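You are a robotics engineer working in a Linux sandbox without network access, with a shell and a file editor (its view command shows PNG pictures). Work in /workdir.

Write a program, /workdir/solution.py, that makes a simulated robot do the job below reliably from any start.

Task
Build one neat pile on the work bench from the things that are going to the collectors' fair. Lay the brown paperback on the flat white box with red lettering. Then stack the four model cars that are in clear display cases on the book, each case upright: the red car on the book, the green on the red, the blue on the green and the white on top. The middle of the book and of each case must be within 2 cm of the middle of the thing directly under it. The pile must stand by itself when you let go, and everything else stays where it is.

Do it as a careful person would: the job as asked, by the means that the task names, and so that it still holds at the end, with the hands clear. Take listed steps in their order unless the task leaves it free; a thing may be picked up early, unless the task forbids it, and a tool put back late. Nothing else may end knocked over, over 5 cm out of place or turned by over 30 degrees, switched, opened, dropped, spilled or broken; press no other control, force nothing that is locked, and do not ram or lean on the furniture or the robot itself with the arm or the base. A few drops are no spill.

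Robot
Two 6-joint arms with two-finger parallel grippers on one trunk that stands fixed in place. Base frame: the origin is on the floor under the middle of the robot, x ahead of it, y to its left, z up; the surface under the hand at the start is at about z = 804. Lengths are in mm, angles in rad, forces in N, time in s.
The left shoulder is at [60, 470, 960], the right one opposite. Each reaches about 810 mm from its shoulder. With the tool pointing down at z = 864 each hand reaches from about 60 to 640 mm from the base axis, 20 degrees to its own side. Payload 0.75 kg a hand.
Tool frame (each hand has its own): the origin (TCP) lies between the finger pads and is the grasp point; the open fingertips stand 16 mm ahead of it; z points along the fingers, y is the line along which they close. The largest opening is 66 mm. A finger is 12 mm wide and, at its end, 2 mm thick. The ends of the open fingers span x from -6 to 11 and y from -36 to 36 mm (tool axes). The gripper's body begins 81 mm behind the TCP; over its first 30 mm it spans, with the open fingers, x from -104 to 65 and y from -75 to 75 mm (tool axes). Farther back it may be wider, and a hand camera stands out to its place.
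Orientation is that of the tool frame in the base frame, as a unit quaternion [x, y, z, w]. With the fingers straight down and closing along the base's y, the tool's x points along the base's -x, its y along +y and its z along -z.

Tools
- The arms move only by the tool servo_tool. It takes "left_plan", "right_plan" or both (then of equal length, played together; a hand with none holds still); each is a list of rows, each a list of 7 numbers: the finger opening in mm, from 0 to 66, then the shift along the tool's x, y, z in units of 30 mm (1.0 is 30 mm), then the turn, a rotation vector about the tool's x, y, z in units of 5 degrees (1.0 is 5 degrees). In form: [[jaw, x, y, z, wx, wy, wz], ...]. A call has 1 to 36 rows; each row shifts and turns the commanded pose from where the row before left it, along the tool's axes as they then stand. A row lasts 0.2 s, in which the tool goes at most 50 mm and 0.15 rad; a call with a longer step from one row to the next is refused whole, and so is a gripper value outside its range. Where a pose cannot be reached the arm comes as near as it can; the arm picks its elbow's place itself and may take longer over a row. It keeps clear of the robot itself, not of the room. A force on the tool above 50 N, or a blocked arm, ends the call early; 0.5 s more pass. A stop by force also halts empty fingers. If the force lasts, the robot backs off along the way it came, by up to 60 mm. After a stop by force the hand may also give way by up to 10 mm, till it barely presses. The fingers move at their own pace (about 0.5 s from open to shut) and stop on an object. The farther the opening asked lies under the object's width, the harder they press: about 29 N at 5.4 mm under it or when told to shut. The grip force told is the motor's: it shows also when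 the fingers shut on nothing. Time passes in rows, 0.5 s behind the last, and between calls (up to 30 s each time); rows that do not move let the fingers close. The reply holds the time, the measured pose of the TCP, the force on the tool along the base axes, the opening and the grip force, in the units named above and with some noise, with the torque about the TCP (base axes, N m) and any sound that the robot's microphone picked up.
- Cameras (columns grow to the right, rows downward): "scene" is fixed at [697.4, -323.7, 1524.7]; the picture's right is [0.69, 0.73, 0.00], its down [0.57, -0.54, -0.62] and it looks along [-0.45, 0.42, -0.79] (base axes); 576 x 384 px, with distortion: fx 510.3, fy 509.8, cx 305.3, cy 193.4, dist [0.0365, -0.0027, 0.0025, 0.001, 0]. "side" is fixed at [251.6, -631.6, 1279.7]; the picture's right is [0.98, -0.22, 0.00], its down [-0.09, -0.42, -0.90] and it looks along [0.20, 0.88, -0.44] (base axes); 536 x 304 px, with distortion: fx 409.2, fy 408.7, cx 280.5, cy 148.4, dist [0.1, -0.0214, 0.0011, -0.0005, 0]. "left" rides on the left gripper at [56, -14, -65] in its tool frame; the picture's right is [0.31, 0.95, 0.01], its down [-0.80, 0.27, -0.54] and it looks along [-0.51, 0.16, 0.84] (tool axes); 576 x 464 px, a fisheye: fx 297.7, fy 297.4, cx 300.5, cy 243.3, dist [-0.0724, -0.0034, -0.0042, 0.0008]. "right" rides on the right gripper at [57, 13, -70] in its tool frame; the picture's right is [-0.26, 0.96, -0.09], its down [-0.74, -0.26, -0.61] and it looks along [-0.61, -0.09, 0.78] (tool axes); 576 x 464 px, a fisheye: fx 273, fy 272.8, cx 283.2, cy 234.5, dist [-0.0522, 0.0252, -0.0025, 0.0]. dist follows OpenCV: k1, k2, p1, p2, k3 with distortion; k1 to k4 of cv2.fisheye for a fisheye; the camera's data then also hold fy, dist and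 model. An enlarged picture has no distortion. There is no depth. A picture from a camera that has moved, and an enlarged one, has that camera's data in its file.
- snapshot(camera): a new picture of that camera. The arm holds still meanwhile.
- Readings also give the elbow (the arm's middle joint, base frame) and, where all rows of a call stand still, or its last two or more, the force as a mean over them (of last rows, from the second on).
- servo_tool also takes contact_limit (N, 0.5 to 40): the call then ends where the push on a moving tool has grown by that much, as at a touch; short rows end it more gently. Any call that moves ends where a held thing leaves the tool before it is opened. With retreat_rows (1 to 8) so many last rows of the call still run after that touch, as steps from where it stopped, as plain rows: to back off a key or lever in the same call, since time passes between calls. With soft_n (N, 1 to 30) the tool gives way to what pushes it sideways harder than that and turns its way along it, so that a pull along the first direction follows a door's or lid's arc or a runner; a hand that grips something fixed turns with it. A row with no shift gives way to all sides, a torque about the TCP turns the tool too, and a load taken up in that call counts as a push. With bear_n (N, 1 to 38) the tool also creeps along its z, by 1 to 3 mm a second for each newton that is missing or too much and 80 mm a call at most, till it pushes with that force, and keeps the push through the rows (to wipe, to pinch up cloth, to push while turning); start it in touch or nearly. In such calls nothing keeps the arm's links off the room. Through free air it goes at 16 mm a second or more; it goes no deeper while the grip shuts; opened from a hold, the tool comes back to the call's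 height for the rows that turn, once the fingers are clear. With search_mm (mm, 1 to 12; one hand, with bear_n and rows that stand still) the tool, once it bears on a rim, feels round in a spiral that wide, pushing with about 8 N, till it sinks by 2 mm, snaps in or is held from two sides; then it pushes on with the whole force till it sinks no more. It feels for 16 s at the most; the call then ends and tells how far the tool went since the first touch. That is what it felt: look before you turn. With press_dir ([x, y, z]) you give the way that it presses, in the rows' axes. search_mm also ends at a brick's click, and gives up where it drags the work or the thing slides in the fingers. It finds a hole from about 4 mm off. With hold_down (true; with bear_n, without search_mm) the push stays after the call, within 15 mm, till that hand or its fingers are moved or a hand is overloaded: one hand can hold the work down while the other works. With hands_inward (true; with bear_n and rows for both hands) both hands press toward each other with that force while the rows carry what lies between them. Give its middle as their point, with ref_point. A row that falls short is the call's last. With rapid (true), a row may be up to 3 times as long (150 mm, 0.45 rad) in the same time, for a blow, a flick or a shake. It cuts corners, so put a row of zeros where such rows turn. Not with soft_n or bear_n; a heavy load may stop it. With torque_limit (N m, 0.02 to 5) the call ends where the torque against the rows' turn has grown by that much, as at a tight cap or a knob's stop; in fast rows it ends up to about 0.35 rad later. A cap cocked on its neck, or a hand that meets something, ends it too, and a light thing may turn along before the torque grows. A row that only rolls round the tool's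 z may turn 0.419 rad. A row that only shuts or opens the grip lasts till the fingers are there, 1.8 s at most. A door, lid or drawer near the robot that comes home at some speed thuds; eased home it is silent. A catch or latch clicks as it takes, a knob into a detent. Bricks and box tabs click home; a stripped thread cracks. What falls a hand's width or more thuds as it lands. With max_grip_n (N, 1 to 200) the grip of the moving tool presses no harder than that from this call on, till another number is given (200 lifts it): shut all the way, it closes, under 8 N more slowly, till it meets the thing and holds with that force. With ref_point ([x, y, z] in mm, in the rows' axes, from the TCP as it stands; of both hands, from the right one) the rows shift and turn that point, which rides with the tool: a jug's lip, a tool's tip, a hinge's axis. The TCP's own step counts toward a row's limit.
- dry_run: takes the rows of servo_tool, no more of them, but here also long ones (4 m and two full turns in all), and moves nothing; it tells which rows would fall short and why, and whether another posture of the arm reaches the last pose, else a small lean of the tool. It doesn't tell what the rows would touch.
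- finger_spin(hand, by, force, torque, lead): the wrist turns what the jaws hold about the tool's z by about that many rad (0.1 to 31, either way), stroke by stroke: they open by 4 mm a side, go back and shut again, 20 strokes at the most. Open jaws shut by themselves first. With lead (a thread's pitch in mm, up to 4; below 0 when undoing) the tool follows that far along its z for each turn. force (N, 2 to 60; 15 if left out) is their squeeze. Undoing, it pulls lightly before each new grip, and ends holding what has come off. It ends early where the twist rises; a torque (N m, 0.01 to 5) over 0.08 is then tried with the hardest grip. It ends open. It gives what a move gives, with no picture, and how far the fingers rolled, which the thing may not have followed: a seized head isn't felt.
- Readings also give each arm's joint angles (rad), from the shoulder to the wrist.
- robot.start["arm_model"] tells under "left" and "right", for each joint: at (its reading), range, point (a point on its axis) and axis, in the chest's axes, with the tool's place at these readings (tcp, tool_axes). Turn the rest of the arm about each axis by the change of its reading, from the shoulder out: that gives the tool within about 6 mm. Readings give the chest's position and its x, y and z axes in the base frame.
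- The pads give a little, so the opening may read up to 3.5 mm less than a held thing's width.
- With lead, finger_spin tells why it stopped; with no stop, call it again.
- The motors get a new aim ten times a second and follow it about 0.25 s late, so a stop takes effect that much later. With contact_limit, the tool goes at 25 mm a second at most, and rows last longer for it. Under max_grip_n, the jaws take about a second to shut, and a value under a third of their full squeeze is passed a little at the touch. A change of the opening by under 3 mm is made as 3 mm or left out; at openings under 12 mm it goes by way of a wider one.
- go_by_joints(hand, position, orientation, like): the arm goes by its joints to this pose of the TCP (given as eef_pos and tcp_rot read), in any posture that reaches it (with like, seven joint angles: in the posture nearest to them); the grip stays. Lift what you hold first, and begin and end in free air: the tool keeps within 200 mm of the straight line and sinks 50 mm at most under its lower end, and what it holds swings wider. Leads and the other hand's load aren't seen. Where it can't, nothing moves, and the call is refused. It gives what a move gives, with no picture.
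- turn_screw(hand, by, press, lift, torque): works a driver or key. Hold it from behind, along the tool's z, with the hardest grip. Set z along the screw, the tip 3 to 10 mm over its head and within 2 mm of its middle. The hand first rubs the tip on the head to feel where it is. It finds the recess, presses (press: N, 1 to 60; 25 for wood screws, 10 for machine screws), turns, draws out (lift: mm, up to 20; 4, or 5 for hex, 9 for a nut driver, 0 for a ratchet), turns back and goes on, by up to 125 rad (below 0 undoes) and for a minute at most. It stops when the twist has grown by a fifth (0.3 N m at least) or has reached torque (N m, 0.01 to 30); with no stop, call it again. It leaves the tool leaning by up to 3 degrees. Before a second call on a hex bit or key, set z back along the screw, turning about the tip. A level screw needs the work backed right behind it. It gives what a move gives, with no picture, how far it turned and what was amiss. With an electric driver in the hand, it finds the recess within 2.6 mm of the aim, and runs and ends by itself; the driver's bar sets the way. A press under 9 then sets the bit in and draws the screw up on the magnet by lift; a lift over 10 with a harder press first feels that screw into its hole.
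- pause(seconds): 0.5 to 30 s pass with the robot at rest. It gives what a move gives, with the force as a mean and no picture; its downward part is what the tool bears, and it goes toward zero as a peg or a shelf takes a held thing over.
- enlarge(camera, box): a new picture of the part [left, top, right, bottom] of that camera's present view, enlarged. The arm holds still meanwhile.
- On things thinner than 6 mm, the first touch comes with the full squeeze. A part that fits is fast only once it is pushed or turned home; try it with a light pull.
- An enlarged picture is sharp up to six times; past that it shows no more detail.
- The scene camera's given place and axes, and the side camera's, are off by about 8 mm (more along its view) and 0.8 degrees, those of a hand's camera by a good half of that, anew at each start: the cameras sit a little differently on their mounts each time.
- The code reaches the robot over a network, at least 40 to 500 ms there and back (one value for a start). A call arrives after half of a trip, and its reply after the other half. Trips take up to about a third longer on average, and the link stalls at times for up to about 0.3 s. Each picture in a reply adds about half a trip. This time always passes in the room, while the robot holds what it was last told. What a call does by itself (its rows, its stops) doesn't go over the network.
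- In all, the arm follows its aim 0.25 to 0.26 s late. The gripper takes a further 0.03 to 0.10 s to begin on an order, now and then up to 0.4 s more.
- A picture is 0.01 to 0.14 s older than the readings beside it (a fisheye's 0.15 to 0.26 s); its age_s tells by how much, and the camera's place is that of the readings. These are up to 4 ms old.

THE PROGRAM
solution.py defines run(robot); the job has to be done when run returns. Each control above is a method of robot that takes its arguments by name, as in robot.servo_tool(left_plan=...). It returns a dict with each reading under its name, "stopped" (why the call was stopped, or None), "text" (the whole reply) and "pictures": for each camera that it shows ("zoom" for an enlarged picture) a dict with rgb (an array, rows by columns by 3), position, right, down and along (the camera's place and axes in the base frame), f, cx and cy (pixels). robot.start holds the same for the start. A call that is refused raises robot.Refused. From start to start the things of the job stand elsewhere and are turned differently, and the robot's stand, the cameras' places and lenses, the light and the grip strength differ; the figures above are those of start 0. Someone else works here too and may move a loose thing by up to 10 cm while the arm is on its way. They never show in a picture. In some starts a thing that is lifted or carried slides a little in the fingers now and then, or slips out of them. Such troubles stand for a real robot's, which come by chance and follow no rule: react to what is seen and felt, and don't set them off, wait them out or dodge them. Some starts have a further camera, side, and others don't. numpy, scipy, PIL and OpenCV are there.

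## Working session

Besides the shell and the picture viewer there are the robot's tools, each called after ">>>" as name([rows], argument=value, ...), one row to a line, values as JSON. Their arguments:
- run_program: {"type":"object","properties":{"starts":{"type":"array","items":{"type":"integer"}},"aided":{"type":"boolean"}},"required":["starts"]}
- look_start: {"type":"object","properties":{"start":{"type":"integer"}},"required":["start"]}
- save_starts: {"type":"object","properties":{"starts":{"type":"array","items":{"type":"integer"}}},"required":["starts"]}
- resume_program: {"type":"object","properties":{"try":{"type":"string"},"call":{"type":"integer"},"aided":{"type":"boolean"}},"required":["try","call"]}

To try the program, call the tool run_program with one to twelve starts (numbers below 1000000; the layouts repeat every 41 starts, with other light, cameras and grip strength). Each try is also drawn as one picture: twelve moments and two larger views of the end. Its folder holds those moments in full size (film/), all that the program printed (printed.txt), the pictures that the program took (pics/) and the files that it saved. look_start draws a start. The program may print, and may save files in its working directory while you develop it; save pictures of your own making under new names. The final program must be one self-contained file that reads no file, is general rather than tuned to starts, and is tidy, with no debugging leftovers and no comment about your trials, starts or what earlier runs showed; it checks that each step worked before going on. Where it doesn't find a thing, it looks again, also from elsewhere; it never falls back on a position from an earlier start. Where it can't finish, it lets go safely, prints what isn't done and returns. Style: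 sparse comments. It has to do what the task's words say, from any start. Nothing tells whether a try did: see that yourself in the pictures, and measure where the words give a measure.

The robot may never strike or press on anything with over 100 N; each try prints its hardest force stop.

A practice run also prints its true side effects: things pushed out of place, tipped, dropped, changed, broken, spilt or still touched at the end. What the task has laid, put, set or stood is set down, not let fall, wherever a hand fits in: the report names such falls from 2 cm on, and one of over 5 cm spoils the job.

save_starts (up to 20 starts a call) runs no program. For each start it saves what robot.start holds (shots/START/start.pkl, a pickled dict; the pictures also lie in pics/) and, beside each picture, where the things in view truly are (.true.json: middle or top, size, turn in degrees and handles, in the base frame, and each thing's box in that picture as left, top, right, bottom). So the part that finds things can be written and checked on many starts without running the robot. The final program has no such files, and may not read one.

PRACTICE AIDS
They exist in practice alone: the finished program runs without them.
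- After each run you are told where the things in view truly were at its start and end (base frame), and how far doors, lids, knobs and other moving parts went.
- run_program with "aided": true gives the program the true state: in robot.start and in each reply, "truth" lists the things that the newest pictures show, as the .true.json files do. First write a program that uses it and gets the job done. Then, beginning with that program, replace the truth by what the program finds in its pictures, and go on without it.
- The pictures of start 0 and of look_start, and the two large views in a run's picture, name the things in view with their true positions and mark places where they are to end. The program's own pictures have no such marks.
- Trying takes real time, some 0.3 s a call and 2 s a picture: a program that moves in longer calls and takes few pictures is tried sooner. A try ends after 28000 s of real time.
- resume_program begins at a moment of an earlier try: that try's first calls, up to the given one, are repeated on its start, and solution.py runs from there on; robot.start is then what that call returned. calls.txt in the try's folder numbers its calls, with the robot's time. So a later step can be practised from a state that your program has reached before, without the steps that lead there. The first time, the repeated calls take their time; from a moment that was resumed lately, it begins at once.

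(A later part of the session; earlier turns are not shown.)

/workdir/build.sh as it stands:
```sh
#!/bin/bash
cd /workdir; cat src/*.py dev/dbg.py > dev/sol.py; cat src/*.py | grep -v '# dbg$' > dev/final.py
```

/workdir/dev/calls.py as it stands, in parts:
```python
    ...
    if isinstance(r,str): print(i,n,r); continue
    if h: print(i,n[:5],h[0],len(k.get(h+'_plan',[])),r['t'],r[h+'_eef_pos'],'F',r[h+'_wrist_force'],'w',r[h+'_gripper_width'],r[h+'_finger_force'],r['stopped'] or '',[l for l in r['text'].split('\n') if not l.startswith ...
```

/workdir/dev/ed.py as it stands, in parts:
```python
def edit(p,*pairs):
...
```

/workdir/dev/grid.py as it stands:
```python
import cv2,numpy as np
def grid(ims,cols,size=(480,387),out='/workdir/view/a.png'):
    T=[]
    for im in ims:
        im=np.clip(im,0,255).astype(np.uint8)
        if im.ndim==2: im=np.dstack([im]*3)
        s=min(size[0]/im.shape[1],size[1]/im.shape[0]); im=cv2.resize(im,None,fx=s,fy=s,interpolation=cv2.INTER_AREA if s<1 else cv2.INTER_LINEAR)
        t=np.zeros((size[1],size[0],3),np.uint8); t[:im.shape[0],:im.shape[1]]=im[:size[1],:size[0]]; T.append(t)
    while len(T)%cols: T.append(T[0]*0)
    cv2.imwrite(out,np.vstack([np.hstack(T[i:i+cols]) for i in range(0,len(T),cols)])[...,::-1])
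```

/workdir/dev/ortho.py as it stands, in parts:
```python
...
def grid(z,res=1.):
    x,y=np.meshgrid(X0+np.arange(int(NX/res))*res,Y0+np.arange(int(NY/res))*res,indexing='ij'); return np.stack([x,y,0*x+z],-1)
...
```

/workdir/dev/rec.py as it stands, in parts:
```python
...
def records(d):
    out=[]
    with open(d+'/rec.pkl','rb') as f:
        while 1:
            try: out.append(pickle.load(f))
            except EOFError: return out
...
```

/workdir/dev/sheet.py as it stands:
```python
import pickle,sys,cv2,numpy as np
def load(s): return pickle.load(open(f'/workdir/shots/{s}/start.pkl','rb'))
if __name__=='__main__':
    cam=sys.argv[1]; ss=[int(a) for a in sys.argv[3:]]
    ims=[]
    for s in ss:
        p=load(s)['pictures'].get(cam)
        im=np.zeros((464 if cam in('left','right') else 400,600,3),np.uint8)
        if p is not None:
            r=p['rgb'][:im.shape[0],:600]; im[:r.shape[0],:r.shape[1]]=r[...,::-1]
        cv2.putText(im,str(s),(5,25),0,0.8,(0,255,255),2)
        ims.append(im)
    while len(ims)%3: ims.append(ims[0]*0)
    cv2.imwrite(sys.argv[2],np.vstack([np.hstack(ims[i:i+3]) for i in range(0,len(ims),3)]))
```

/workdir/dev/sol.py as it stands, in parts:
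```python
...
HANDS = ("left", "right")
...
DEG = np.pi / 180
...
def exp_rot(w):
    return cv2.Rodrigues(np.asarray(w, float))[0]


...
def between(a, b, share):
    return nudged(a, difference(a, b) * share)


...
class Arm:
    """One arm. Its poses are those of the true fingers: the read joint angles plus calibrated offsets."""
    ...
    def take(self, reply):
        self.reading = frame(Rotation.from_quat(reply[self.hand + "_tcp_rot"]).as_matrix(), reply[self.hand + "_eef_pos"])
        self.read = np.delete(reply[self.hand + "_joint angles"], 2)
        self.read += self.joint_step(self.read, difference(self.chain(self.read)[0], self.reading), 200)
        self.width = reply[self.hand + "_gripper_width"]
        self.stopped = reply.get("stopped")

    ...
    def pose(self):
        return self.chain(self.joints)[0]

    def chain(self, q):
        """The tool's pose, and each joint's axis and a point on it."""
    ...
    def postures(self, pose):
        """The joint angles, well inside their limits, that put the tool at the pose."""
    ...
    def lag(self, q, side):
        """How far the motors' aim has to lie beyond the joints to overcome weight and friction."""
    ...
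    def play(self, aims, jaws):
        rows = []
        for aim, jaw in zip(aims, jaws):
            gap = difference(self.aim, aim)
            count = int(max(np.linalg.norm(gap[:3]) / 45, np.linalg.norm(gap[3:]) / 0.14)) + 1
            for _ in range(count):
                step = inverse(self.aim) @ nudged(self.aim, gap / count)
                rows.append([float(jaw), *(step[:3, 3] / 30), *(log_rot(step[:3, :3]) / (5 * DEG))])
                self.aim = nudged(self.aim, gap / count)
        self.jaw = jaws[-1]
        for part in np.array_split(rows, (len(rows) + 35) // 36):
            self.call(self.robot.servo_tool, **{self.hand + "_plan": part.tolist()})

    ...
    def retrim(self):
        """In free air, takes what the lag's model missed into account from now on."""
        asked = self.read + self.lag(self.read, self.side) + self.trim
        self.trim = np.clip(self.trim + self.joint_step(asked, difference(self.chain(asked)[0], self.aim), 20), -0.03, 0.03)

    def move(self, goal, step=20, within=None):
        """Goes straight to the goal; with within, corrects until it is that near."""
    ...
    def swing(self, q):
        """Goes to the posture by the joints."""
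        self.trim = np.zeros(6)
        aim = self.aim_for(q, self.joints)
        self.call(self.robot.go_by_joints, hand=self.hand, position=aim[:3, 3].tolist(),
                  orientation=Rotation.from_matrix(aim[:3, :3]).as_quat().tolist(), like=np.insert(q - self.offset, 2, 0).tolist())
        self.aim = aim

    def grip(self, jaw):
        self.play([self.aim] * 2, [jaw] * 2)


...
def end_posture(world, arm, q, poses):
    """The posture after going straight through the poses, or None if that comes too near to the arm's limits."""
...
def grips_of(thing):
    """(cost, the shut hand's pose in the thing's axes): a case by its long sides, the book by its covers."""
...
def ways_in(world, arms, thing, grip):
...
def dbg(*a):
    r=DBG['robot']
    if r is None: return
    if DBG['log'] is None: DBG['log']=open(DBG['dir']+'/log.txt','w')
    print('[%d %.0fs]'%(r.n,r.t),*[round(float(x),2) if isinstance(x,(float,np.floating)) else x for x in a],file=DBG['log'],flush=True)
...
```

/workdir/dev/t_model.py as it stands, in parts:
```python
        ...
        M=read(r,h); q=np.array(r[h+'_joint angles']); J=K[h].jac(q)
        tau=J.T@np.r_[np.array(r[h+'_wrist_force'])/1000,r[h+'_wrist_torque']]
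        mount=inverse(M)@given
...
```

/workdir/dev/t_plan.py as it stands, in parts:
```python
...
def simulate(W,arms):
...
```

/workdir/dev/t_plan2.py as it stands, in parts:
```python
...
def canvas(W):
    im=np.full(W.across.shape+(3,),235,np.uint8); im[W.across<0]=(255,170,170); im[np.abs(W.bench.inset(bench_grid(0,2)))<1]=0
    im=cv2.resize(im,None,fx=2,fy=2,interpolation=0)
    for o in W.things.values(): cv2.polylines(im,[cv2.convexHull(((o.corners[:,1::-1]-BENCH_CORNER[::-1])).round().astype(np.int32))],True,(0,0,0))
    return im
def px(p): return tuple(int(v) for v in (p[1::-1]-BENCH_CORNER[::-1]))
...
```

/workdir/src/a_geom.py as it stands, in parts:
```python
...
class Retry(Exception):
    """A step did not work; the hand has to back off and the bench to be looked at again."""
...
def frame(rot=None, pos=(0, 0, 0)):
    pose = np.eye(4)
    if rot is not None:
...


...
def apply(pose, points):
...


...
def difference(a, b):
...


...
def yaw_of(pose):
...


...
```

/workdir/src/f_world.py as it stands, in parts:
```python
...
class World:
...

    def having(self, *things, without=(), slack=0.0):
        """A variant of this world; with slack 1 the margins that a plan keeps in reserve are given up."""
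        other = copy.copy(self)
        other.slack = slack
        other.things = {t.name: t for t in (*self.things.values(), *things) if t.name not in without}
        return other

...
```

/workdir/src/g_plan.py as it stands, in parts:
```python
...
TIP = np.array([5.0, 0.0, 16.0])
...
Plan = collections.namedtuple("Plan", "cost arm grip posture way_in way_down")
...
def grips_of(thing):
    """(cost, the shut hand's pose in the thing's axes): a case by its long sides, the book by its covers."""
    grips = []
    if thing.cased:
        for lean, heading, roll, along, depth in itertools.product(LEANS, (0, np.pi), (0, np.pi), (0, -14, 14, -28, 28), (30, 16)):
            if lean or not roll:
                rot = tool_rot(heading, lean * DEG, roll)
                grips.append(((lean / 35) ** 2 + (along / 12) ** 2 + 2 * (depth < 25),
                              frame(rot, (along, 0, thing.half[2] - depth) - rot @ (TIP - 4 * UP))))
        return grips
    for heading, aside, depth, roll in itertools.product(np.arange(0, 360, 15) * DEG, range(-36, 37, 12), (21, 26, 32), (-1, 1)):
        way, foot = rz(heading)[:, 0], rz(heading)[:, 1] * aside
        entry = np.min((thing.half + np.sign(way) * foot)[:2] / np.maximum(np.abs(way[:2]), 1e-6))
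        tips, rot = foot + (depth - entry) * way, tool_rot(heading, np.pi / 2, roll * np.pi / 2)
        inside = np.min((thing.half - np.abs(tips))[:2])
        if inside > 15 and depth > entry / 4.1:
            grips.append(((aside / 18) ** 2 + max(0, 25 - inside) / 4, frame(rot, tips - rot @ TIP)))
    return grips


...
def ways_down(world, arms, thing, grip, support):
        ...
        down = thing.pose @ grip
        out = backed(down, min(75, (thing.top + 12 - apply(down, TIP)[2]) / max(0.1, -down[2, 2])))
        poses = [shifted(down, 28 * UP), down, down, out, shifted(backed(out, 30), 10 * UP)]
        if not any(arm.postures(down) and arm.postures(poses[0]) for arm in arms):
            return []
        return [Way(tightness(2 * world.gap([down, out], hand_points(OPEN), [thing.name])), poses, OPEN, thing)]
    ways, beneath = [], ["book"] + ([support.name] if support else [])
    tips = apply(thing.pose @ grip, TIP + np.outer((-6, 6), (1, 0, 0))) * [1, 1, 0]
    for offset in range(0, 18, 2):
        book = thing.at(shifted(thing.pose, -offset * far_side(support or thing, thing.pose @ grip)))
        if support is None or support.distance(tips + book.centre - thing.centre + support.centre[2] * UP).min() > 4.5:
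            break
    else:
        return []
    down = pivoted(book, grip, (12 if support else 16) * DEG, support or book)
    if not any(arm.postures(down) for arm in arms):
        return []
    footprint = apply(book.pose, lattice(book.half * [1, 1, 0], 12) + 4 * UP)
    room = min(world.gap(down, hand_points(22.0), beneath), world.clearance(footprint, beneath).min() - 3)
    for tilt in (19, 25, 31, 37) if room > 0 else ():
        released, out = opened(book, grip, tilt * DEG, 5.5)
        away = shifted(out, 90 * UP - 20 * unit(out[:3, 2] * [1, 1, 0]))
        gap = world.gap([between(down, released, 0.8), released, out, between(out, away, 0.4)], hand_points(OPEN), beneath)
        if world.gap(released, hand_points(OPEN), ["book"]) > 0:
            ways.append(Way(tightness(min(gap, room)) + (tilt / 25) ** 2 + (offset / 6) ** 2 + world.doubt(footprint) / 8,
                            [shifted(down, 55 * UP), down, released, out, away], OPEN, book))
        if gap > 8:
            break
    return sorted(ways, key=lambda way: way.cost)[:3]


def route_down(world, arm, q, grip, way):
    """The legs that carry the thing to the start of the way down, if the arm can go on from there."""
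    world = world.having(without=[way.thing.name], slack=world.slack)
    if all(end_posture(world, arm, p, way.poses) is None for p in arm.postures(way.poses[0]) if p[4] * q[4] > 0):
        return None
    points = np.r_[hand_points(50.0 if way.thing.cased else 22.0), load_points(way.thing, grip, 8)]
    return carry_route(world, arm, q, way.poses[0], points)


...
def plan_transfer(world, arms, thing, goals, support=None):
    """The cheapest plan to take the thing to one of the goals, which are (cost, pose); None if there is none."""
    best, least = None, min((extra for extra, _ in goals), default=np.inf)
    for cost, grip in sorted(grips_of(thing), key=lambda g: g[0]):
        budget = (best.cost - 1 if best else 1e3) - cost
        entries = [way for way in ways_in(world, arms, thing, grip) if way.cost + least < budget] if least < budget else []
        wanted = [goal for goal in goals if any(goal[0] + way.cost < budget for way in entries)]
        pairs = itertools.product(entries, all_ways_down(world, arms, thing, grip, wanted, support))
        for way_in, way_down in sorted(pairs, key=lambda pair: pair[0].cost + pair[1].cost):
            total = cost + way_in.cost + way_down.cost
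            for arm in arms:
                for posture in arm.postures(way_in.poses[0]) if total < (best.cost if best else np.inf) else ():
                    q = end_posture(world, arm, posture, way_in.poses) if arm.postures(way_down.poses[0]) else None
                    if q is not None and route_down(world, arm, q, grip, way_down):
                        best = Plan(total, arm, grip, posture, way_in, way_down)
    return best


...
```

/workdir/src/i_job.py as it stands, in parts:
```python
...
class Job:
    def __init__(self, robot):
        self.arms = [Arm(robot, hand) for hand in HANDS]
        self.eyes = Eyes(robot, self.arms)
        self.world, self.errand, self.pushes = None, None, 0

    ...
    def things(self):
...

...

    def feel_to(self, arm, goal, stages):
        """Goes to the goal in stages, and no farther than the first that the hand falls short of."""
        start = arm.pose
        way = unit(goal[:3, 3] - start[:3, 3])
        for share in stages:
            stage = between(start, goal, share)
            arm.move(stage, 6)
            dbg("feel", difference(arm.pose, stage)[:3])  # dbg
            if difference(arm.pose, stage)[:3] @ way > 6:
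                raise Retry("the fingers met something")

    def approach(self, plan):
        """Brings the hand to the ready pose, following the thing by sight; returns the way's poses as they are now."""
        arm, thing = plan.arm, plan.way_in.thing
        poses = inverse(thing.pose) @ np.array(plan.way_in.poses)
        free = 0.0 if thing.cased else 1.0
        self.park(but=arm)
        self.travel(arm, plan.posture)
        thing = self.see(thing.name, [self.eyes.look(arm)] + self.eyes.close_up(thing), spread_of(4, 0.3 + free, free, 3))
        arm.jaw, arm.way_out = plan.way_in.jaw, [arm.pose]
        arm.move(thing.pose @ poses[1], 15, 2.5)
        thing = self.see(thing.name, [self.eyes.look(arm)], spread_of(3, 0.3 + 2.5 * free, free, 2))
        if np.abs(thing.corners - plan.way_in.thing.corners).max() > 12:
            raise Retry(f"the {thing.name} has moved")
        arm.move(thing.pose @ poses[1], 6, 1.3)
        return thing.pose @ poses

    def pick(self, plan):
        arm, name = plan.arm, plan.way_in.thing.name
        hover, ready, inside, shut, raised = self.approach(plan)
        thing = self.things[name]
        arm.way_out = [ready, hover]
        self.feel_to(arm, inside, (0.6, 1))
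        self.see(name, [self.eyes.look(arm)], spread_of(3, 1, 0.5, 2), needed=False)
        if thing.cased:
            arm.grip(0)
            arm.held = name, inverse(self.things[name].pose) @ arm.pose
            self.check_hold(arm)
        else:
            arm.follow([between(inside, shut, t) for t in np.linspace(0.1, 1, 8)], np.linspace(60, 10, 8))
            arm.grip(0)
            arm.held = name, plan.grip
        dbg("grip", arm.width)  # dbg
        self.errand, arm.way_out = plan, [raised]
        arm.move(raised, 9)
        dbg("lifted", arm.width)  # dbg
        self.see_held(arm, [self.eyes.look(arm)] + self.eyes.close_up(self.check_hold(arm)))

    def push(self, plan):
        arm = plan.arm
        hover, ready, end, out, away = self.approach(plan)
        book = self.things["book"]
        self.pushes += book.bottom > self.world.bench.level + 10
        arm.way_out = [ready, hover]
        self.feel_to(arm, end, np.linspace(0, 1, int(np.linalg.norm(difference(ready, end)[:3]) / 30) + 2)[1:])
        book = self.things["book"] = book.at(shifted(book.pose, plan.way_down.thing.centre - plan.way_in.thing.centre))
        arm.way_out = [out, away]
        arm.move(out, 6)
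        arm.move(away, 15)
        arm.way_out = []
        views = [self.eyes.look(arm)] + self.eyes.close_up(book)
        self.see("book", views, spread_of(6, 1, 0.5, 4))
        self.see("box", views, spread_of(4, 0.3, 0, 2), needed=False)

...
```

```bash
cd /workdir && cat src/b_view.py | head -130; cat dev/dbg.py dev/t_plan.py dev/lg.sh dev/ed.py; ls runs cache
```

```text
# ---------------------------------------------------------------- pictures

class View:
    """A picture with its lens and the best known pose of its camera."""

    def __init__(self, picture, camera):
        self.camera = camera
        self.rgb = cv2.GaussianBlur(picture["rgb"].astype(np.float32), (0, 0), 0.6)
        self.focal = np.array([picture["f"], picture.get("fy", picture["f"])])
        self.centre = np.array([picture["cx"], picture["cy"]])
        self.model = picture.get("model")
        self.dist = np.array(picture["dist"], float) if self.model else np.zeros(5)
        u, _, v = np.linalg.svd(np.array([picture["right"], picture["down"], picture["along"]]).T)
        self.given = frame(u @ v, picture["position"])
        self.pose = self.given
        self.clear = np.ones(self.rgb.shape[:2], np.uint8)
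        if self.model == "fisheye":
            lit = (cv2.GaussianBlur(self.rgb.max(2), (0, 0), 2) > 45).astype(np.uint8)
            hull = cv2.convexHull(cv2.findNonZero(lit))
            self.clear = cv2.fillConvexPoly(np.zeros_like(lit), hull, 1)
        self.clear = cv2.erode(self.clear, np.ones((7, 7), np.uint8), borderValue=0)
        self.wood, self.features = None, {}

    @property
    def eye(self):
        return self.pose[:3, 3]

    def project(self, points, pose=None):
        pose = self.pose if pose is None else pose
        local = (np.asarray(points, float) - pose[:3, 3]) @ pose[:3, :3]
        x, y, z, k = local[..., 0], local[..., 1], local[..., 2], self.dist
        if self.model == "fisheye":
            r = np.maximum(np.hypot(x, y), 1e-9)
            t = np.arctan2(r, z)
            s = np.minimum(t, 1.4) ** 2
            gain = t * (1 + s * (k[0] + s * (k[1] + s * (k[2] + s * k[3])))) / r
            u, v = x * gain, y * gain
        else:
            x, y = x / np.maximum(z, 1e-3), y / np.maximum(z, 1e-3)
            s = np.minimum(x * x + y * y, 1.2)
            gain = 1 + s * (k[0] + s * (k[1] + s * k[4]))
            u = x * gain + 2 * k[2] * x * y + k[3] * (s + 2 * x * x)
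            v = y * gain + 2 * k[3] * x * y + k[2] * (s + 2 * y * y)
        return np.clip(np.stack([u, v], -1) * self.focal + self.centre, -1e4, 1e4)

    def rays(self, pixels):
        """Unit rays in the camera's axes."""
        flat, k = (np.asarray(pixels, float).reshape(-1, 2) - self.centre) / self.focal, self.dist
        if self.model == "fisheye":
            r = np.linalg.norm(flat, axis=1)
            t = r
            for _ in range(12):
                s = np.minimum(t, 1.4) ** 2
                t = r / (1 + s * (k[0] + s * (k[1] + s * (k[2] + s * k[3]))))
            return np.c_[unit(flat) * np.sin(t)[:, None], np.cos(t)]
        flat = cv2.undistortPoints(flat[:, None], np.eye(3), k)[:, 0]
        return unit(np.c_[flat, np.ones(len(flat))])

    def sample(self, pixels, image=None):
        image = self.rgb if image is None else image
        flat = pixels.reshape(-1, 2).astype(np.float32)
        count = len(flat)
        flat = np.r_[flat, np.zeros((1024 - count % 1024, 2), np.float32)].reshape(-1, 1024, 2)
        mode = cv2.INTER_NEAREST if image.dtype == np.uint8 else cv2.INTER_LINEAR
        values = cv2.remap(image, flat, None, mode).reshape((-1,) + image.shape[2:])
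        return values[:count].reshape(pixels.shape[:-1] + image.shape[2:])

    def sees(self, pixels):
        return self.sample(pixels, self.clear) > 0

    def blank(self, points, grow=7):
        """Marks the hull of the points as hiding what lies behind it."""
        hull = cv2.convexHull(np.round(self.project(points)).astype(np.int32))
        cv2.fillConvexPoly(self.clear, hull, 0)
        cv2.polylines(self.clear, [hull], True, 0, 2 * grow)

    def learn_wood(self, level):
        """Finds the bench's colour in this picture and the pixels that have it."""
        spots = self.project(bench_grid(level, 10)[11:].reshape(-1, 3))
        seen = tint(self.sample(spots[self.sees(spots)]))
        seen = seen[(seen[:, 2] > 0.2) & (seen[:, 0] > 3.6) & (np.abs(seen[:, 1] - 0.18) < 0.22)]
        self.tone = np.median(seen, 0) if len(seen) > 20 else np.array([5.0, 0.18, 0.5])
        self.tint = tint(cv2.GaussianBlur(self.rgb, (0, 0), 0.8)) - self.tone.astype(np.float32)
        light, red, yellow = self.tint.transpose(2, 0, 1)
        shade = np.minimum(light, 0)
        self.wood = ((np.abs(red + 0.1 * shade) < 0.11 - 0.05 * shade) & (light > -1.1)
                     & (yellow > -0.5 * self.tone[2] - 0.15 * shade) & (yellow < 0.27 - 0.35 * shade) & (self.clear > 0)).astype(np.uint8)


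def tint(rgb):
    """Log brightness, red over green and green over blue."""
    log = np.log(rgb + 10)
    return np.stack([log.mean(-1), log[..., 0] - log[..., 1], log[..., 1] - log[..., 2]], -1)


def on_level(pose, rays, level):
    way = rays @ pose[:3, :3].T
    return pose[:3, 3] + way * ((level - pose[2, 3]) / np.minimum(way[:, 2], -0.02))[:, None]


BENCH_CORNER = np.array([200.0, -500.0])
BENCH_SPAN = (560, 1040)


def bench_grid(level, step=1):
    x, y = np.meshgrid(*(c + np.arange(0, s, step) for c, s in zip(BENCH_CORNER, BENCH_SPAN)), indexing="ij")
    return np.stack([x, y, np.full(x.shape, level)], -1)


# ---------------------------------------------------------------- the bench's grain as a map

def grain(view, level):
    """The wood grain seen from straight above at 1 mm a pixel, and how much each pixel counts."""
    points = bench_grid(level, 4)
    pixels = view.project(points)
    size = np.linalg.svd(np.stack(np.gradient(pixels, 4, axis=(0, 1)), -1), compute_uv=False)[..., 1]
    spread = np.array([[0.25, 0, 0], [0, 0.25, 0]])

    def full(image):
        return cv2.warpAffine(image.astype(np.float32), spread, BENCH_SPAN[::-1], borderMode=cv2.BORDER_REPLICATE,
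                              flags=cv2.INTER_LINEAR | cv2.WARP_INVERSE_MAP)

    def blur(image, sigma):
        return cv2.GaussianBlur(image, (0, 0), sigma)

    pixels, size = full(pixels), full(size)
    wood = view.sample(pixels, view.wood & view.clear) * (size > 0.3)
    wood = cv2.erode(wood.astype(np.uint8), np.ones((7, 7), np.uint8)).astype(np.float32)
    light = view.sample(pixels, np.log(view.rgb[..., 1] + view.rgb[..., 2] + 20)) * wood
    fine = (blur(light, 1.2) / (blur(wood, 1.2) + 1e-3) - blur(light, 5) / (blur(wood, 5) + 1e-3)) * wood

# ---- dev only
import time as _time
np.set_printoptions(precision=1,suppress=True,linewidth=200)
DBG=dict(robot=None,n=0,dir='.',log=None,t0=_time.time())
def dbg(*a):
    r=DBG['robot']
    if r is None: return
    if DBG['log'] is None: DBG['log']=open(DBG['dir']+'/log.txt','w')
    print('[%d %.0fs]'%(r.n,r.t),*[round(float(x),2) if isinstance(x,(float,np.floating)) else x for x in a],file=DBG['log'],flush=True)
def dbg_plan(p):
    if p is None: return dbg('plan NONE')
    if p.grip is None: return dbg('PUSH',p.arm.hand,p.cost,p.way_down.thing.centre-p.way_in.thing.centre)
    w=p.way_in.poses[2]; d=p.way_down.poses[2]
    dbg('PLAN %s %s c%.1f(%.1f %.1f) tip%s head %.0f>%.0f pitch %.0f>%.0f jaw%.0f'%(p.way_in.thing.name,p.arm.hand,p.cost,p.way_in.cost,p.way_down.cost,apply(p.grip,TIP).round(),np.arctan2(w[1,2],w[0,2])/DEG,np.arctan2(d[1,2],d[0,2])/DEG,-np.arcsin(np.clip(w[2,2],-1,1))/DEG,-np.arcsin(np.clip(d[2,2],-1,1))/DEG,p.way_in.jaw),p.way_in.thing.centre,'>',p.way_down.thing.centre,round(yaw_of(p.way_down.thing.pose)/DEG))
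def dbg_see(job,thing,views,share):
    if DBG['robot'] is None: return
    old=job.things.get(thing.name,thing); d=difference(old.pose,thing.pose); DBG['n']+=1; counts=[]
    for k,v in enumerate(views):
        im=np.ascontiguousarray((v.rgb*(0.7+0.3*v.clear[...,None])).clip(0,255).astype(np.uint8))
        for t,c in ((old,(255,0,255)),(thing,(0,255,0))):
            o=t.outline(v,job.things.values())
            for p in v.project(apply(t.pose,o.points)): cv2.circle(im,tuple(int(round(x)) for x in p),1,c,-1)
        counts.append(len(o.points))
        cv2.putText(im,'%d %s %.2f'%(DBG['n'],thing.name,share),(5,25),0,0.8,(0,255,255),2)
        cv2.imwrite('%s/see%03d_%d.jpg'%(DBG['dir'],DBG['n'],k),im[...,::-1])
    dbg('see#%d'%DBG['n'],thing.name,'share %.2f'%share,counts,'moved',d[:3],d[3:]/DEG,'at',thing.centre)
import sys,time,pickle; sys.path.insert(0,'/workdir/dev')
from sol import *
from sheet import load
class R: pass
def arms_of(s):
    r=R(); r.start=load(s); return [Arm(r,h) for h in HANDS]
def show(p):
    if p is None: return 'NONE'
    t=p.way_down.thing
    if p.grip is None: return 'push %s c%.1f %s'%(p.arm.hand[0],p.cost,(t.centre-p.way_in.thing.centre)[:2].round())
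    w=p.way_in.poses[2]; d=p.way_down.poses[2]; P=lambda w:-np.arcsin(np.clip(w[2,2],-1,1))/DEG
    return '%s %s c%.0f(%.0f %.0f) %s p%.0f>%.0f%s z%.0f y%.0f'%(t.name,p.arm.hand[0],p.cost,p.way_in.cost,p.way_down.cost,apply(p.grip,TIP).round().astype(int)[:2],P(w),P(d),'' if p.way_in.jaw==66 else ' j%d'%p.way_in.jaw,t.centre[2],wrap(yaw_of(t.pose)/DEG,180))
def simulate(W,arms):
    out=[]
    for _ in range(14):
        if pile_count(W.things)==6: break
        t=time.time(); p=next_plan(W,arms,True); out.append(show(p)+(' %.0fs'%(time.time()-t) if time.time()-t>3 else ''))
        if p is None: break
        if joint_route(W,p.arm,posture_at(p.arm,*PARK),p.posture) is None: out.append('NOROUTE')
        W=W.having(p.way_down.thing)
    return ' | '.join(out)
if __name__=='__main__':
  for s in map(int,sys.argv[1:]):
    W=pickle.load(open(f'/workdir/cache/world{s}.pk','rb')); print(s,'box y%.0f'%wrap(yaw_of(W.things['box'].pose)/DEG,180),simulate(W,arms_of(s%41)),flush=True)
#!/bin/bash
# brief log: plans, retries and unusual sightings
for r in "$@"; do echo "== $r"; python - "$r" <<'P'
import sys,re
for l in open('/workdir/runs/'+sys.argv[1].replace('_','_start')+'/log.txt'):
    w=l.split(); N=lambda s:[abs(float(x)) for x in re.findall(r'-?\d+\.\d*',s)]
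    if w[2].startswith('see#'):
        if float(w[5])>0.6 and max(N(l[l.index('moved'):l.index(' at ')]))<3.5: continue
    elif w[2] in('feel','down'):
        if max(N(l[l.index(w[2]):]))<3.6: continue
    elif w[2] in('grip','lifted'):
        if 21<float(w[3])<24 or 47.5<float(w[3])<51: continue
    elif w[2]=='survey': l=' '.join(w[:3]+[x for x in w[3:] if x.isalpha()])
    print(re.sub(r'\[ +','[',re.sub(' +',' ',l.strip()))[:170])
P
done
def edit(p,*pairs):
    p='/workdir/src/'+p; s=open(p).read()
    for x in pairs:
        if len(x)==3:
            a=s.index(x[0]); b=s.index(x[1],a+1) if x[1] else len(s); s=s[:a]+x[2]+s[b:]; continue
        assert s.count(x[0])==1,(p,x[0],s.count(x[0]))
        s=s.replace(*x)
    open(p,'w').write(s)
cache:
1.pkl
11.pkl
14.pkl
16.pkl
2.pkl
23.pkl
27.pkl
33.pkl
35.pkl
4.pkl
40.pkl
5.pkl
things1.pk
things11.pk
things14.pk
things16.pk
things2.pk
things23.pk
things27.pk
things33.pk
things35.pk
things4.pk
things40.pk
things5.pk
v40.pk
world1.pk
world11.pk
world14.pk
world16.pk
world2.pk
world23.pk
world27.pk
world33.pk
world35.pk
world4.pk
world40.pk
world5.pk

runs:
000_start0
004_start0
005_start0
005_start23
005_start33
006_start0
007_start33
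008_start0
008_start5
009_start1
009_start11
009_start14
009_start16
009_start2
009_start23
009_start27
009_start33
009_start35
009_start4
009_start40
009_start5
010_start0
011_start33
011_start5
012_start5
013_start11
013_start33
013_start40
013_start5
```

```bash
cd /workdir && cat > /tmp/e1.py <<'E'
import sys; sys.path.insert(0,'/workdir/dev')
from ed import edit
edit('g_plan.py',
("(0, -14, 14, -28, 28), (30, 16)):","(0, -14, 14, -28, 28), (31, 20)):"),
("+ 2 * (depth < 25),","+ 5 * (depth < 25),"),
("(21, 26, 32), (-1, 1)):","(22, 28, 35, 43), (-1, 1)):"),
("""        inside = np.min((thing.half - np.abs(tips))[:2])
""","""        inside, twist = np.min((thing.half - np.abs(tips))[:2]), np.cross(tips, thing.pose[2, :3])[2]
"""),
("grips.append(((aside / 18) ** 2 + max(0, 25 - inside) / 4, frame(rot, tips - rot @ TIP)))",
 "grips.append(((aside / 18) ** 2 + (max(0, 35 - inside) / 6) ** 2 + (twist / 12) ** 2, frame(rot, tips - rot @ TIP)))"),
("for offset in range(0, 18, 2):","for offset in range(0, 31, 2):"),
("(offset / 6) ** 2 + world","(offset / 12) ** 2 + 3 * (offset > 17) + world"),
("world = world.having(without=[way.thing.name], slack=world.slack)","world = world.having(without=[way.thing.name])"),
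)
edit('f_world.py',
("def having(self, *things, without=(), slack=0.0):","def having(self, *things, without=(), slack=None):"),
("other.slack = slack","other.slack = self.slack if slack is None else slack"),
)
edit('i_job.py',
("    def feel_to(","    def approach(",'''    def feel_to(self, arm, goal, free):
        """Goes to the goal, past the free length in stages, and no farther than a stage that the hand falls short of."""
        start = arm.pose
        way = goal[:3, 3] - start[:3, 3]
        length = np.linalg.norm(way)
        arm.move(between(start, goal, free / length), 6)
        arm.retrim()
        for share in np.linspace(free / length, 1, int((length - free) / 21) + 2)[1:]:
            stage = between(start, goal, share)
            arm.move(stage, 6)
            dbg("feel", difference(arm.pose, stage)[:3])  # dbg
            if difference(arm.pose, stage)[:3] @ way / length > 7:
                raise Retry("the fingers met something")

'''),
("free = 0.0 if thing.cased else 1.0","free = 0.0 if thing.cased or plan.grip is None else 1.0"),
("self.feel_to(arm, inside, (0.6, 1))","self.feel_to(arm, inside, 11)"),
("""        if thing.cased:
            arm.grip(0)
""","""        if thing.cased:
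            if np.linalg.norm(difference(arm.pose, self.things[name].pose @ plan.grip)[:3]) > 2.5:
                arm.move(self.things[name].pose @ plan.grip, 6, 2.5)
            arm.grip(0)
"""),
("self.feel_to(arm, end, np.linspace(0, 1, int(np.linalg.norm(difference(ready, end)[:3]) / 30) + 2)[1:])","self.feel_to(arm, end, 7)"),
("self.world, self.errand, self.pushes = None, None, 0","self.world, self.errand, self.turn, self.pushes = None, None, 0.0, 0"),
)
E
python /tmp/e1.py && ./build.sh && ls /tmp/w11.pk && cp /tmp/w11.pk cache/w11.pk; cat dev/t_dbg2.py; cat dev/t_plan2.py | head -60; cat dev/rec.py dev/stub.py
```

```text
/tmp/w11.pk
from t_plan2 import *
W,arms=pickle.load(open('/tmp/w11.pk','rb')); T=W.things; c=T['white']
goals=pile_goals(W,arms,c,T['blue'])
for cost,g in grips_of(c):
    I=[w for w in ways_in(W,arms,c,g) if w.cost<50]
    if I and cost<5: print('in',round(cost,1),apply(g,TIP),g[:3,2],g[:3,0],round(I[0].cost,1),[[end_posture(W,a,q,I[0].poses) is not None for q in a.postures(I[0].poses[0])] for a in arms])
for k,(cc,p) in enumerate(goals[:6]):
    n=[sum(end_posture(W,a,q,w.poses) is not None for cost,g in grips_of(c) for pp in (p,p@frame(rz(np.pi))) for w in ways_down(W,arms,c.at(pp),g,T['blue']) if w.cost<50 for q in a.postures(w.poses[0])) for a in arms]
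    print(round(yaw_of(p)/DEG),n,reach_table(arms,p).astype(int))
print(len(bench_goals(W,arms,c,onward=goals[0][1])))
grid([canvas(W)[::-1,::-1]],1,(800,430))
from t_plan import *
from grid import grid
def canvas(W):
    im=np.full(W.across.shape+(3,),235,np.uint8); im[W.across<0]=(255,170,170); im[np.abs(W.bench.inset(bench_grid(0,2)))<1]=0
    im=cv2.resize(im,None,fx=2,fy=2,interpolation=0)
    for o in W.things.values(): cv2.polylines(im,[cv2.convexHull(((o.corners[:,1::-1]-BENCH_CORNER[::-1])).round().astype(np.int32))],True,(0,0,0))
    return im
def px(p): return tuple(int(v) for v in (p[1::-1]-BENCH_CORNER[::-1]))
if __name__=='__main__':
  ims=[]
  for s in map(int,sys.argv[1:]):
    W=pickle.load(open(f'/workdir/cache/world{s}.pk','rb')); arms=arms_of(s%41); T=W.things; box=T['box']; b=T['book']; im=canvas(W)
    G=[resting_on(b,box,yaw_of(box.pose)+k*np.pi/2) for k in range(4)]
    n=np.zeros((2,5),int)
    for c,g in grips_of(b):
        I=[w for w in ways_in(W,arms,b,g) if w.cost<np.inf]; D=[w for p in G for w in ways_down(W,arms,b.at(p),g,box) if w.cost<np.inf]
        for k,a in enumerate(arms):
            i=[(w,np.sign(q[4])) for w in I for q in a.postures(w.poses[0]) if postures_along(a,q,w.poses) is not None]
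            d=[(w,np.sign(q[4])) for w in D for q in a.postures(w.poses[0]) if postures_along(a,q,w.poses) is not None]
            n[k]+=[any(a.postures(w.poses[2]) for w in I),bool(i),any(a.postures(w.poses[2]) for w in D),bool(d),any(x[1]==y[1] for x in i for y in d)]
            for w,_ in i[:1]+d: P=w.poses[2]; cv2.line(im,px(apply(P,TIP)),px(apply(P,[0,0,-80])),[(0,0,255),(0,160,0)][k])
    print(s,n.tolist()); ims.append(im[:450,300:][::-1,::-1])
  grid(ims,3,(560,340))
import pickle,cv2,numpy as np,atexit
def pack(r):
    r=dict(r)
    if r.get('pictures'): r['pictures']={k:{**p,'rgb':cv2.imencode('.png',p['rgb'])[1]} for k,p in r['pictures'].items()}
    return r
def unpack(r):
    r=dict(r)
    if r.get('pictures'): r['pictures']={k:{**p,'rgb':cv2.imdecode(p['rgb'],1)} for k,p in r['pictures'].items()}
    return r
class Recorder:
    def __init__(s,robot):
        s.r=robot; s.start=robot.start; s.Refused=robot.Refused; s.f=open('rec.pkl','wb'); s.put('start',{},robot.start); s.last=robot.start; s.n=0; s.t=0
    def put(s,n,k,r): pickle.dump((n,k,pack(r) if isinstance(r,dict) else r),s.f); s.f.flush()
    def __getattr__(s,n):
        def call(**k):
            try: r=getattr(s.r,n)(**k)
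            except s.Refused as e: s.put(n,k,str(e)); s.n+=1; raise
            s.put(n,k,r); s.last=r; s.n+=1; s.t=r.get('t',s.t); return r
        return call
def records(d):
    out=[]
    with open(d+'/rec.pkl','rb') as f:
        while 1:
            try: out.append(pickle.load(f))
            except EOFError: return out
class End(BaseException): pass
class Replay:
    class Refused(Exception): pass
    def __init__(s,d): s.log=records(d); s.start=s.last=unpack(s.log[0][2]); s.n=0; s.t=0
    def __getattr__(s,n):
        def call(**k):
            s.n+=1
            if s.n>=len(s.log): raise End('end of log')
            m,kk,r=s.log[s.n]
            if m!=n: raise End(f'call {s.n}: logged {m}, asked {n}')
            if isinstance(r,str): raise s.Refused(r)
            s.last=unpack(r); s.t=r.get('t',s.t); return s.last
        return call
class Hybrid:
    """Replays an earlier try's log up to call n, then talks to the live robot."""
    def __init__(s,d,n,robot): s.old=Replay(d); s.upto=n; s.live=robot; s.start=s.old.start; s.Refused=s.old.Refused=robot.Refused
    def __getattr__(s,n): return getattr(s.old if s.old.n<s.upto else s.live,n)
import sys; sys.path.insert(0,'/workdir/dev')
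import sol
from rec import Recorder
def run(robot):
    robot=sol.DBG['robot']=Recorder(robot)
    sol.run(robot)
```

```bash
cd /workdir/dev && export OMP_NUM_THREADS=1 && cat > t_dbg3.py <<'E'
from t_plan2 import *
W,arms=pickle.load(open('/workdir/cache/w11.pk','rb')); T=W.things; c=T['white']
print(arms[1].shoulder,arms[1].reach,arms[1].links,c.centre,yaw_of(c.pose)/DEG)
for cost,g in sorted(grips_of(c),key=lambda g:g[0]):
    I=[w for w in ways_in(W,arms,c,g) if w.cost<50]
    if I and cost<6:
        a=arms[1]
        print(round(cost,1),apply(g,TIP),g[:3,2],round(I[0].cost,1),[round(np.linalg.norm(apply(p,-a.links[2]*UP)-a.shoulder)) for p in I[0].poses],[end_posture(W.having(slack=s),a,q,I[0].poses) is not None for s in (0,1) for q in a.postures(I[0].poses[0])])
grid([canvas(W)[::-1,::-1]],1,(800,430))
E
python t_dbg3.py
```

```text
[  60.1 -469.8  960.1] 598.8306859553928 [305.8 300.  199.7] [559.  -95.  823.7] 103.05321520818494
0.6 [  1.9   0.  -11. ] [ 0.5  0.  -0.9] 0.0 [600, 597, 592, 592, 601] []
1.2 [  2.5   0.  -10.6] [ 0.6  0.  -0.8] 0.0 [589, 589, 585, 585, 592] [False, False, True, True]
2.0 [-12.1   0.  -11. ] [ 0.5  0.  -0.9] 0.0 [600, 597, 591, 591, 601] []
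2.6 [ 16.5   0.  -10.6] [ 0.6  0.  -0.8] 0.0 [592, 592, 588, 588, 595] [False, False, True, True]
3.3 [ 17.    0.  -10.1] [ 0.8  0.  -0.7] 0.3 [581, 584, 582, 582, 586] [False, False, True, True]
5.6 [ 1.9  0.  -0. ] [ 0.5  0.  -0.9] 0.0 [600, 597, 592, 592, 603] []
```

View /workdir/view/a.png

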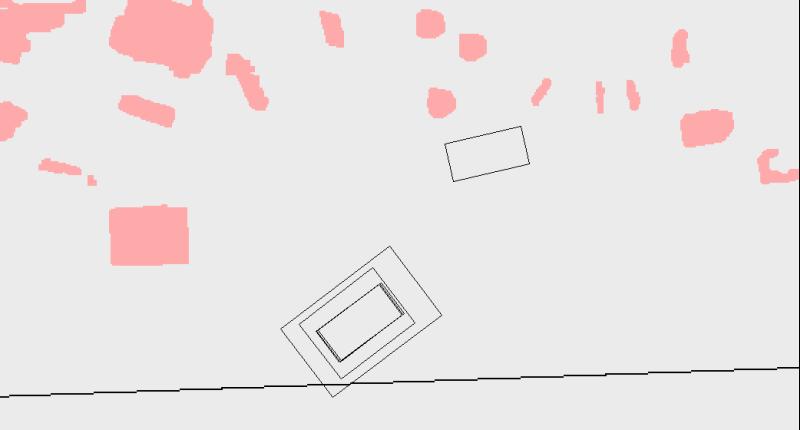

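```bash
cd /workdir && cat > /tmp/e1.py <<'E'
import sys; sys.path.insert(0,'/workdir/dev')
from ed import edit
edit('g_plan.py',
("        for way_in, way_down in sorted(pairs","    return best",'''        for way_in, way_down in sorted(pairs, key=lambda pair: pair[0].cost + pair[1].cost):
            for slack, arm in itertools.product((0, 0.7), arms):
                total, room = cost + way_in.cost + way_down.cost + 4 * slack, world.having(slack=max(slack, world.slack))
                for posture in arm.postures(way_in.poses[0]) if total < (best.cost if best else np.inf) else ():
                    q = end_posture(room, arm, posture, way_in.poses) if arm.postures(way_down.poses[0]) else None
                    if q is not None and route_down(room, arm, q, grip, way_down):
                        best = Plan(total, arm, grip, posture, way_in, way_down)
'''),
)
E
python /tmp/e1.py && ./build.sh && cd dev && export OMP_NUM_THREADS=1 && python -c "
from t_plan import *
W,arms=pickle.load(open('/workdir/cache/w11.pk','rb')); print(simulate(W,arms))" && (python t_plan.py 1 2 4 5 11 14 > /tmp/a.txt & python t_plan.py 16 23 27 33 35 40 > /tmp/b.txt; wait; cat /tmp/a.txt /tmp/b.txt)
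```

```text
white r c4(0 0) [3 0] p51>51 z824 y-90 | white l c7(1 0) [-17   0] p41>41 z1017 y-53
1 box y22 book l c22(7 8) [24 34] p35>19 z836 y22 12s | push l c0.0 [  6. -15.] | red r c1(0 0) [2 0] p62>62 z870 y22 | green r c1(0 0) [-3  0] p51>51 z917 y22 | blue r c1(0 0) [3 0] p51>51 z964 y22 | white r c2(0 0) [3 0] p41>41 z1011 y22
2 box y61 white r c2(0 0) [-12   0] p62>62 z814 y-45 18s | blue r c0(0 0) [0 0] p90>90 z814 y-90 15s | book r c18(0 16) [-62  17] p12>25 z832 y-89 14s | red l c0(0 0) [0 0] p90>90 z866 y-89 | green l c1(0 0) [-2  0] p62>62 z913 y-89 | blue r c1(0 0) [3 0] p51>51 z960 y-89 | white r c2(0 0) [-3  0] p41>41 z1007 y-89
4 box y85 book r c4(0 2) [-62  12] p25>25 z833 y85 4s | red l c6(0 0) [-27   0] p75>75 z868 y85 | green r c0(0 0) [1 0] p75>75 z915 y85 | blue r c0(0 0) [1 0] p75>75 z962 y85 | white r c0(0 0) [1 0] p75>75 z1009 y85
5 box y-76 book l c8(0 4) [ 0 34] p11>31 z847 y-76 6s | push l c0.0 [16.  4.] | red l c1(0 0) [-3  0] p51>51 z881 y-76 | green r c10(1 0) [-16   0] p62>62 z928 y-76 | blue r c1(0 0) [2 0] p62>62 z975 y-76 | white r c1(0 0) [2 0] p62>62 z1022 y-76
11 box y-53 book l c15(1 5) [12 34] p17>37 z839 y-53 13s | push l c0.0 [13. 10.] | red l c0(0 0) [-1  0] p75>75 z874 y-53 | white r c4(0 0) [3 0] p51>51 z822 y-45 | green r c10(1 0) [31  0] p51>51 z921 y-53 | blue r c2(0 0) [3 0] p41>41 z968 y-53 | white r c0(0 0) [1 0] p75>75 z822 y-45 | white l c9(0 0) [3 0] p51>51 z1015 y-53
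14 box y83 white r c2(2 0) [0 0] p90>90 j61 z819 y45 6s | book l c10(4 6) [54  0] p6>25 z837 y83 6s | red l c0(0 0) [1 0] p75>75 z871 y83 | green r c1(0 0) [3 0] p51>51 z918 y83 | blue r c0(0 0) [1 0] p75>75 z965 y83 | white r c0(0 0) [1 0] p75>75 z1012 y83
16 box y48 NONE 45s
23 box y-59 book l c7(2 1) [-61 -24] p25>25 z840 y-59 5s | red l c0(0 0) [1 0] p75>75 z875 y-59 | green r c0(0 0) [-1  0] p75>75 z922 y-59 | blue r c0(0 0) [1 0] p75>75 z969 y-59 | white r c1(0 0) [2 0] p62>62 z1016 y-59
27 box y76 book r c7(0 2) [-62  29] p11>25 z849 y76 6s | red l c0(0 0) [1 0] p75>75 z883 y76 | green r c3(0 0) [-11   0] p41>41 z930 y76 | blue l c2(0 0) [-3  0] p41>41 z977 y76 | white r c0(0 0) [0 0] p90>90 z831 y-45 | white l c1(0 0) [-2  0] p62>62 z1024 y76
33 box y88 book l c7(3 2) [62 29] p12>25 z841 y88 5s | red l c0(0 0) [0 0] p90>90 z875 y88 | green l c1(0 0) [3 0] p51>51 z922 y88 | blue r c0(0 0) [1 0] p75>75 z969 y88 | white r c1(0 0) [2 0] p62>62 z1016 y88
35 box y81 book l c4(0 2) [61  0] p12>25 z833 y81 3s | red l c6(0 5) [2 0] p62>62 z867 y-9 | green r c0(0 0) [1 0] p75>75 z914 y-9 | blue r c7(6 0) [1 0] p75>75 j61 z961 y-9 | white r c1(0 0) [2 0] p62>62 z1008 y-9
40 box y-59 book l c26(3 4) [ 59 -34] p27>25 z850 y-59 18s | push l c0.2 [ 5. -9.] | red l c11(3 0) [27  0] p75>75 j61 z884 y-59 | green l c1(0 0) [3 0] p51>51 z931 y-59 | blue r c1(0 0) [3 0] p51>51 z978 y-59 | white r c2(0 0) [3 0] p41>41 z1025 y-59
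```

```bash
cd /workdir/dev && export OMP_NUM_THREADS=1 && cat > t_map.py <<'E'
from t_plan2 import *
def label(W):
    im=canvas(W)[::-1,::-1].copy(); H,Wd=im.shape[:2]
    for n,t in W.things.items():
        p=px(t.centre); cv2.putText(im,n[:3],(Wd-p[0]-18,H-p[1]+5),0,0.6,(0,0,200),1)
    return im
if __name__=='__main__':
    ims=[]
    for s in sys.argv[1:]:
        W=pickle.load(open(f'/workdir/cache/world{s}.pk','rb')); ims.append(label(W)[60:,100:-100])
        b=W.things['book']; print(s,'book',b.centre,round(yaw_of(b.pose)/DEG),b.pose[:3,2].round(2)*100,'box',W.things['box'].centre,round(yaw_of(W.things['box'].pose)/DEG),'edge',W.bench.edge,round(W.bench.slant,2))
    grid(ims,2,(560,333))
E
python t_map.py 16 2 1 40
```

```text
16 book [322.1 161.3 810.4] 79 [ -1.   0. 100.] box [310.7 -50.8 815. ] 48 edge 236.0 0.01
2 book [395.2 216.1 848.7] 91 [ -0.  -0. 100.] box [276.6 167.6 805.7] 61 edge 206.0 -0.03
1 book [489.4 134.1 839.8] 85 [ -4. -40.  92.] box [340.7 107.6 809.7] 22 edge 276.0 0.08
40 book [367.8 268.6 859.1] 91 [-78.  -2.  63.] box [301.8  92.1 823.7] 121 edge 222.0 -0.02
```

View /workdir/view/a.png

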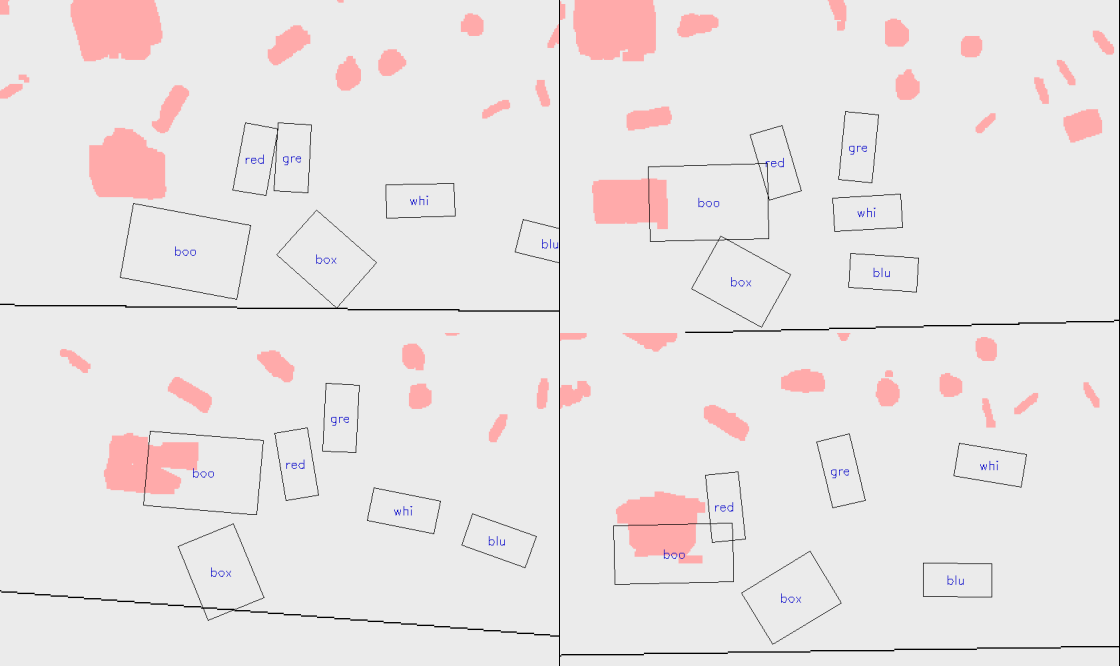

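```bash
cd /workdir/dev && export OMP_NUM_THREADS=1 && cat > t_stiff.py <<'E'
import sys; sys.path.insert(0,'/workdir/dev')
from sol import *
from rec import records
class R: pass
for run in sys.argv[1:]:
  log=records('/workdir/runs/'+run.replace('_','_start')); r=R(); r.start=log[0][2]
  for h in HANDS:
    a=Arm(r,h); a.limits=a.limits+[[-.1],[.1]]; a.reach+=7; aim=None; D=[];T=[];G=[]
    for n,k,rep in log[1:]:
        if isinstance(rep,str): continue
        if n=='go_by_joints' and k['hand']==h: aim=frame(Rotation.from_quat(k['orientation']).as_matrix(),k['position'])
        elif n=='servo_tool' and h+'_plan' in k and aim is not None:
            for row in k[h+'_plan']: aim=aim@frame(exp_rot(np.array(row[4:])*5*DEG),np.array(row[1:4])*30)
        else: continue
        if rep['stopped']: aim=None; continue
        a.take(rep); P=a.postures(aim)
        if not P or a.width<60: continue
        q=min(P,key=lambda p:np.abs(p-a.read).max()); pose,axes,pts=a.chain(a.read)
        tau=np.cross(axes,pose[:3,3]-pts)@rep[h+'_wrist_force']/1000+axes@rep[h+'_wrist_torque']
        D.append(q-a.read);T.append(tau);G.append(a.lag(a.read,np.zeros(6)))
    D,T,G=map(np.array,(D,T,G))
    if len(D)<15: continue
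    out=[]
    for j in range(6):
        A=np.c_[D[:,j],G[:,j],np.ones(len(D))]; c=np.linalg.lstsq(A,T[:,j],rcond=None)[0]; out.append('%.0f/%.0f r%.2f'%(-c[0],c[1],np.std(A@c-T[:,j])/np.std(T[:,j])))
    print(run,h,len(D),out)
E
python t_stiff.py 013_33 013_5 013_11
```

```text
013_33 left 88 ['22/0 r1.00', '43/-13 r0.92', '261/475 r0.70', '-0/-60 r0.96', '1/-142 r1.00', '-0/0 r0.97']
013_33 right 45 ['16/0 r1.00', '6/-20 r1.00', '457/2337 r0.52', '2/12 r1.00', '112/810 r0.94', '3/0 r0.92']
013_5 left 42 ['121/0 r0.97', '72/58 r0.80', '358/887 r0.51', '2/45 r0.99', '-58/73 r0.99', '-0/0 r0.98']
013_5 right 41 ['105/0 r0.97', '75/-12 r0.86', '346/1 r0.51', '-2/-24 r0.99', '4/233 r0.99', '-1/0 r0.98']
013_11 left 96 ['91/0 r0.95', '43/-58 r0.87', '431/623 r0.53', '-20/-136 r0.93', '203/307 r0.94', '4/0 r0.88']
013_11 right 107 ['40/0 r1.00', '23/11 r0.98', '412/960 r0.49', '-1/-32 r0.99', '110/471 r0.97', '-1/0 r1.00']
```

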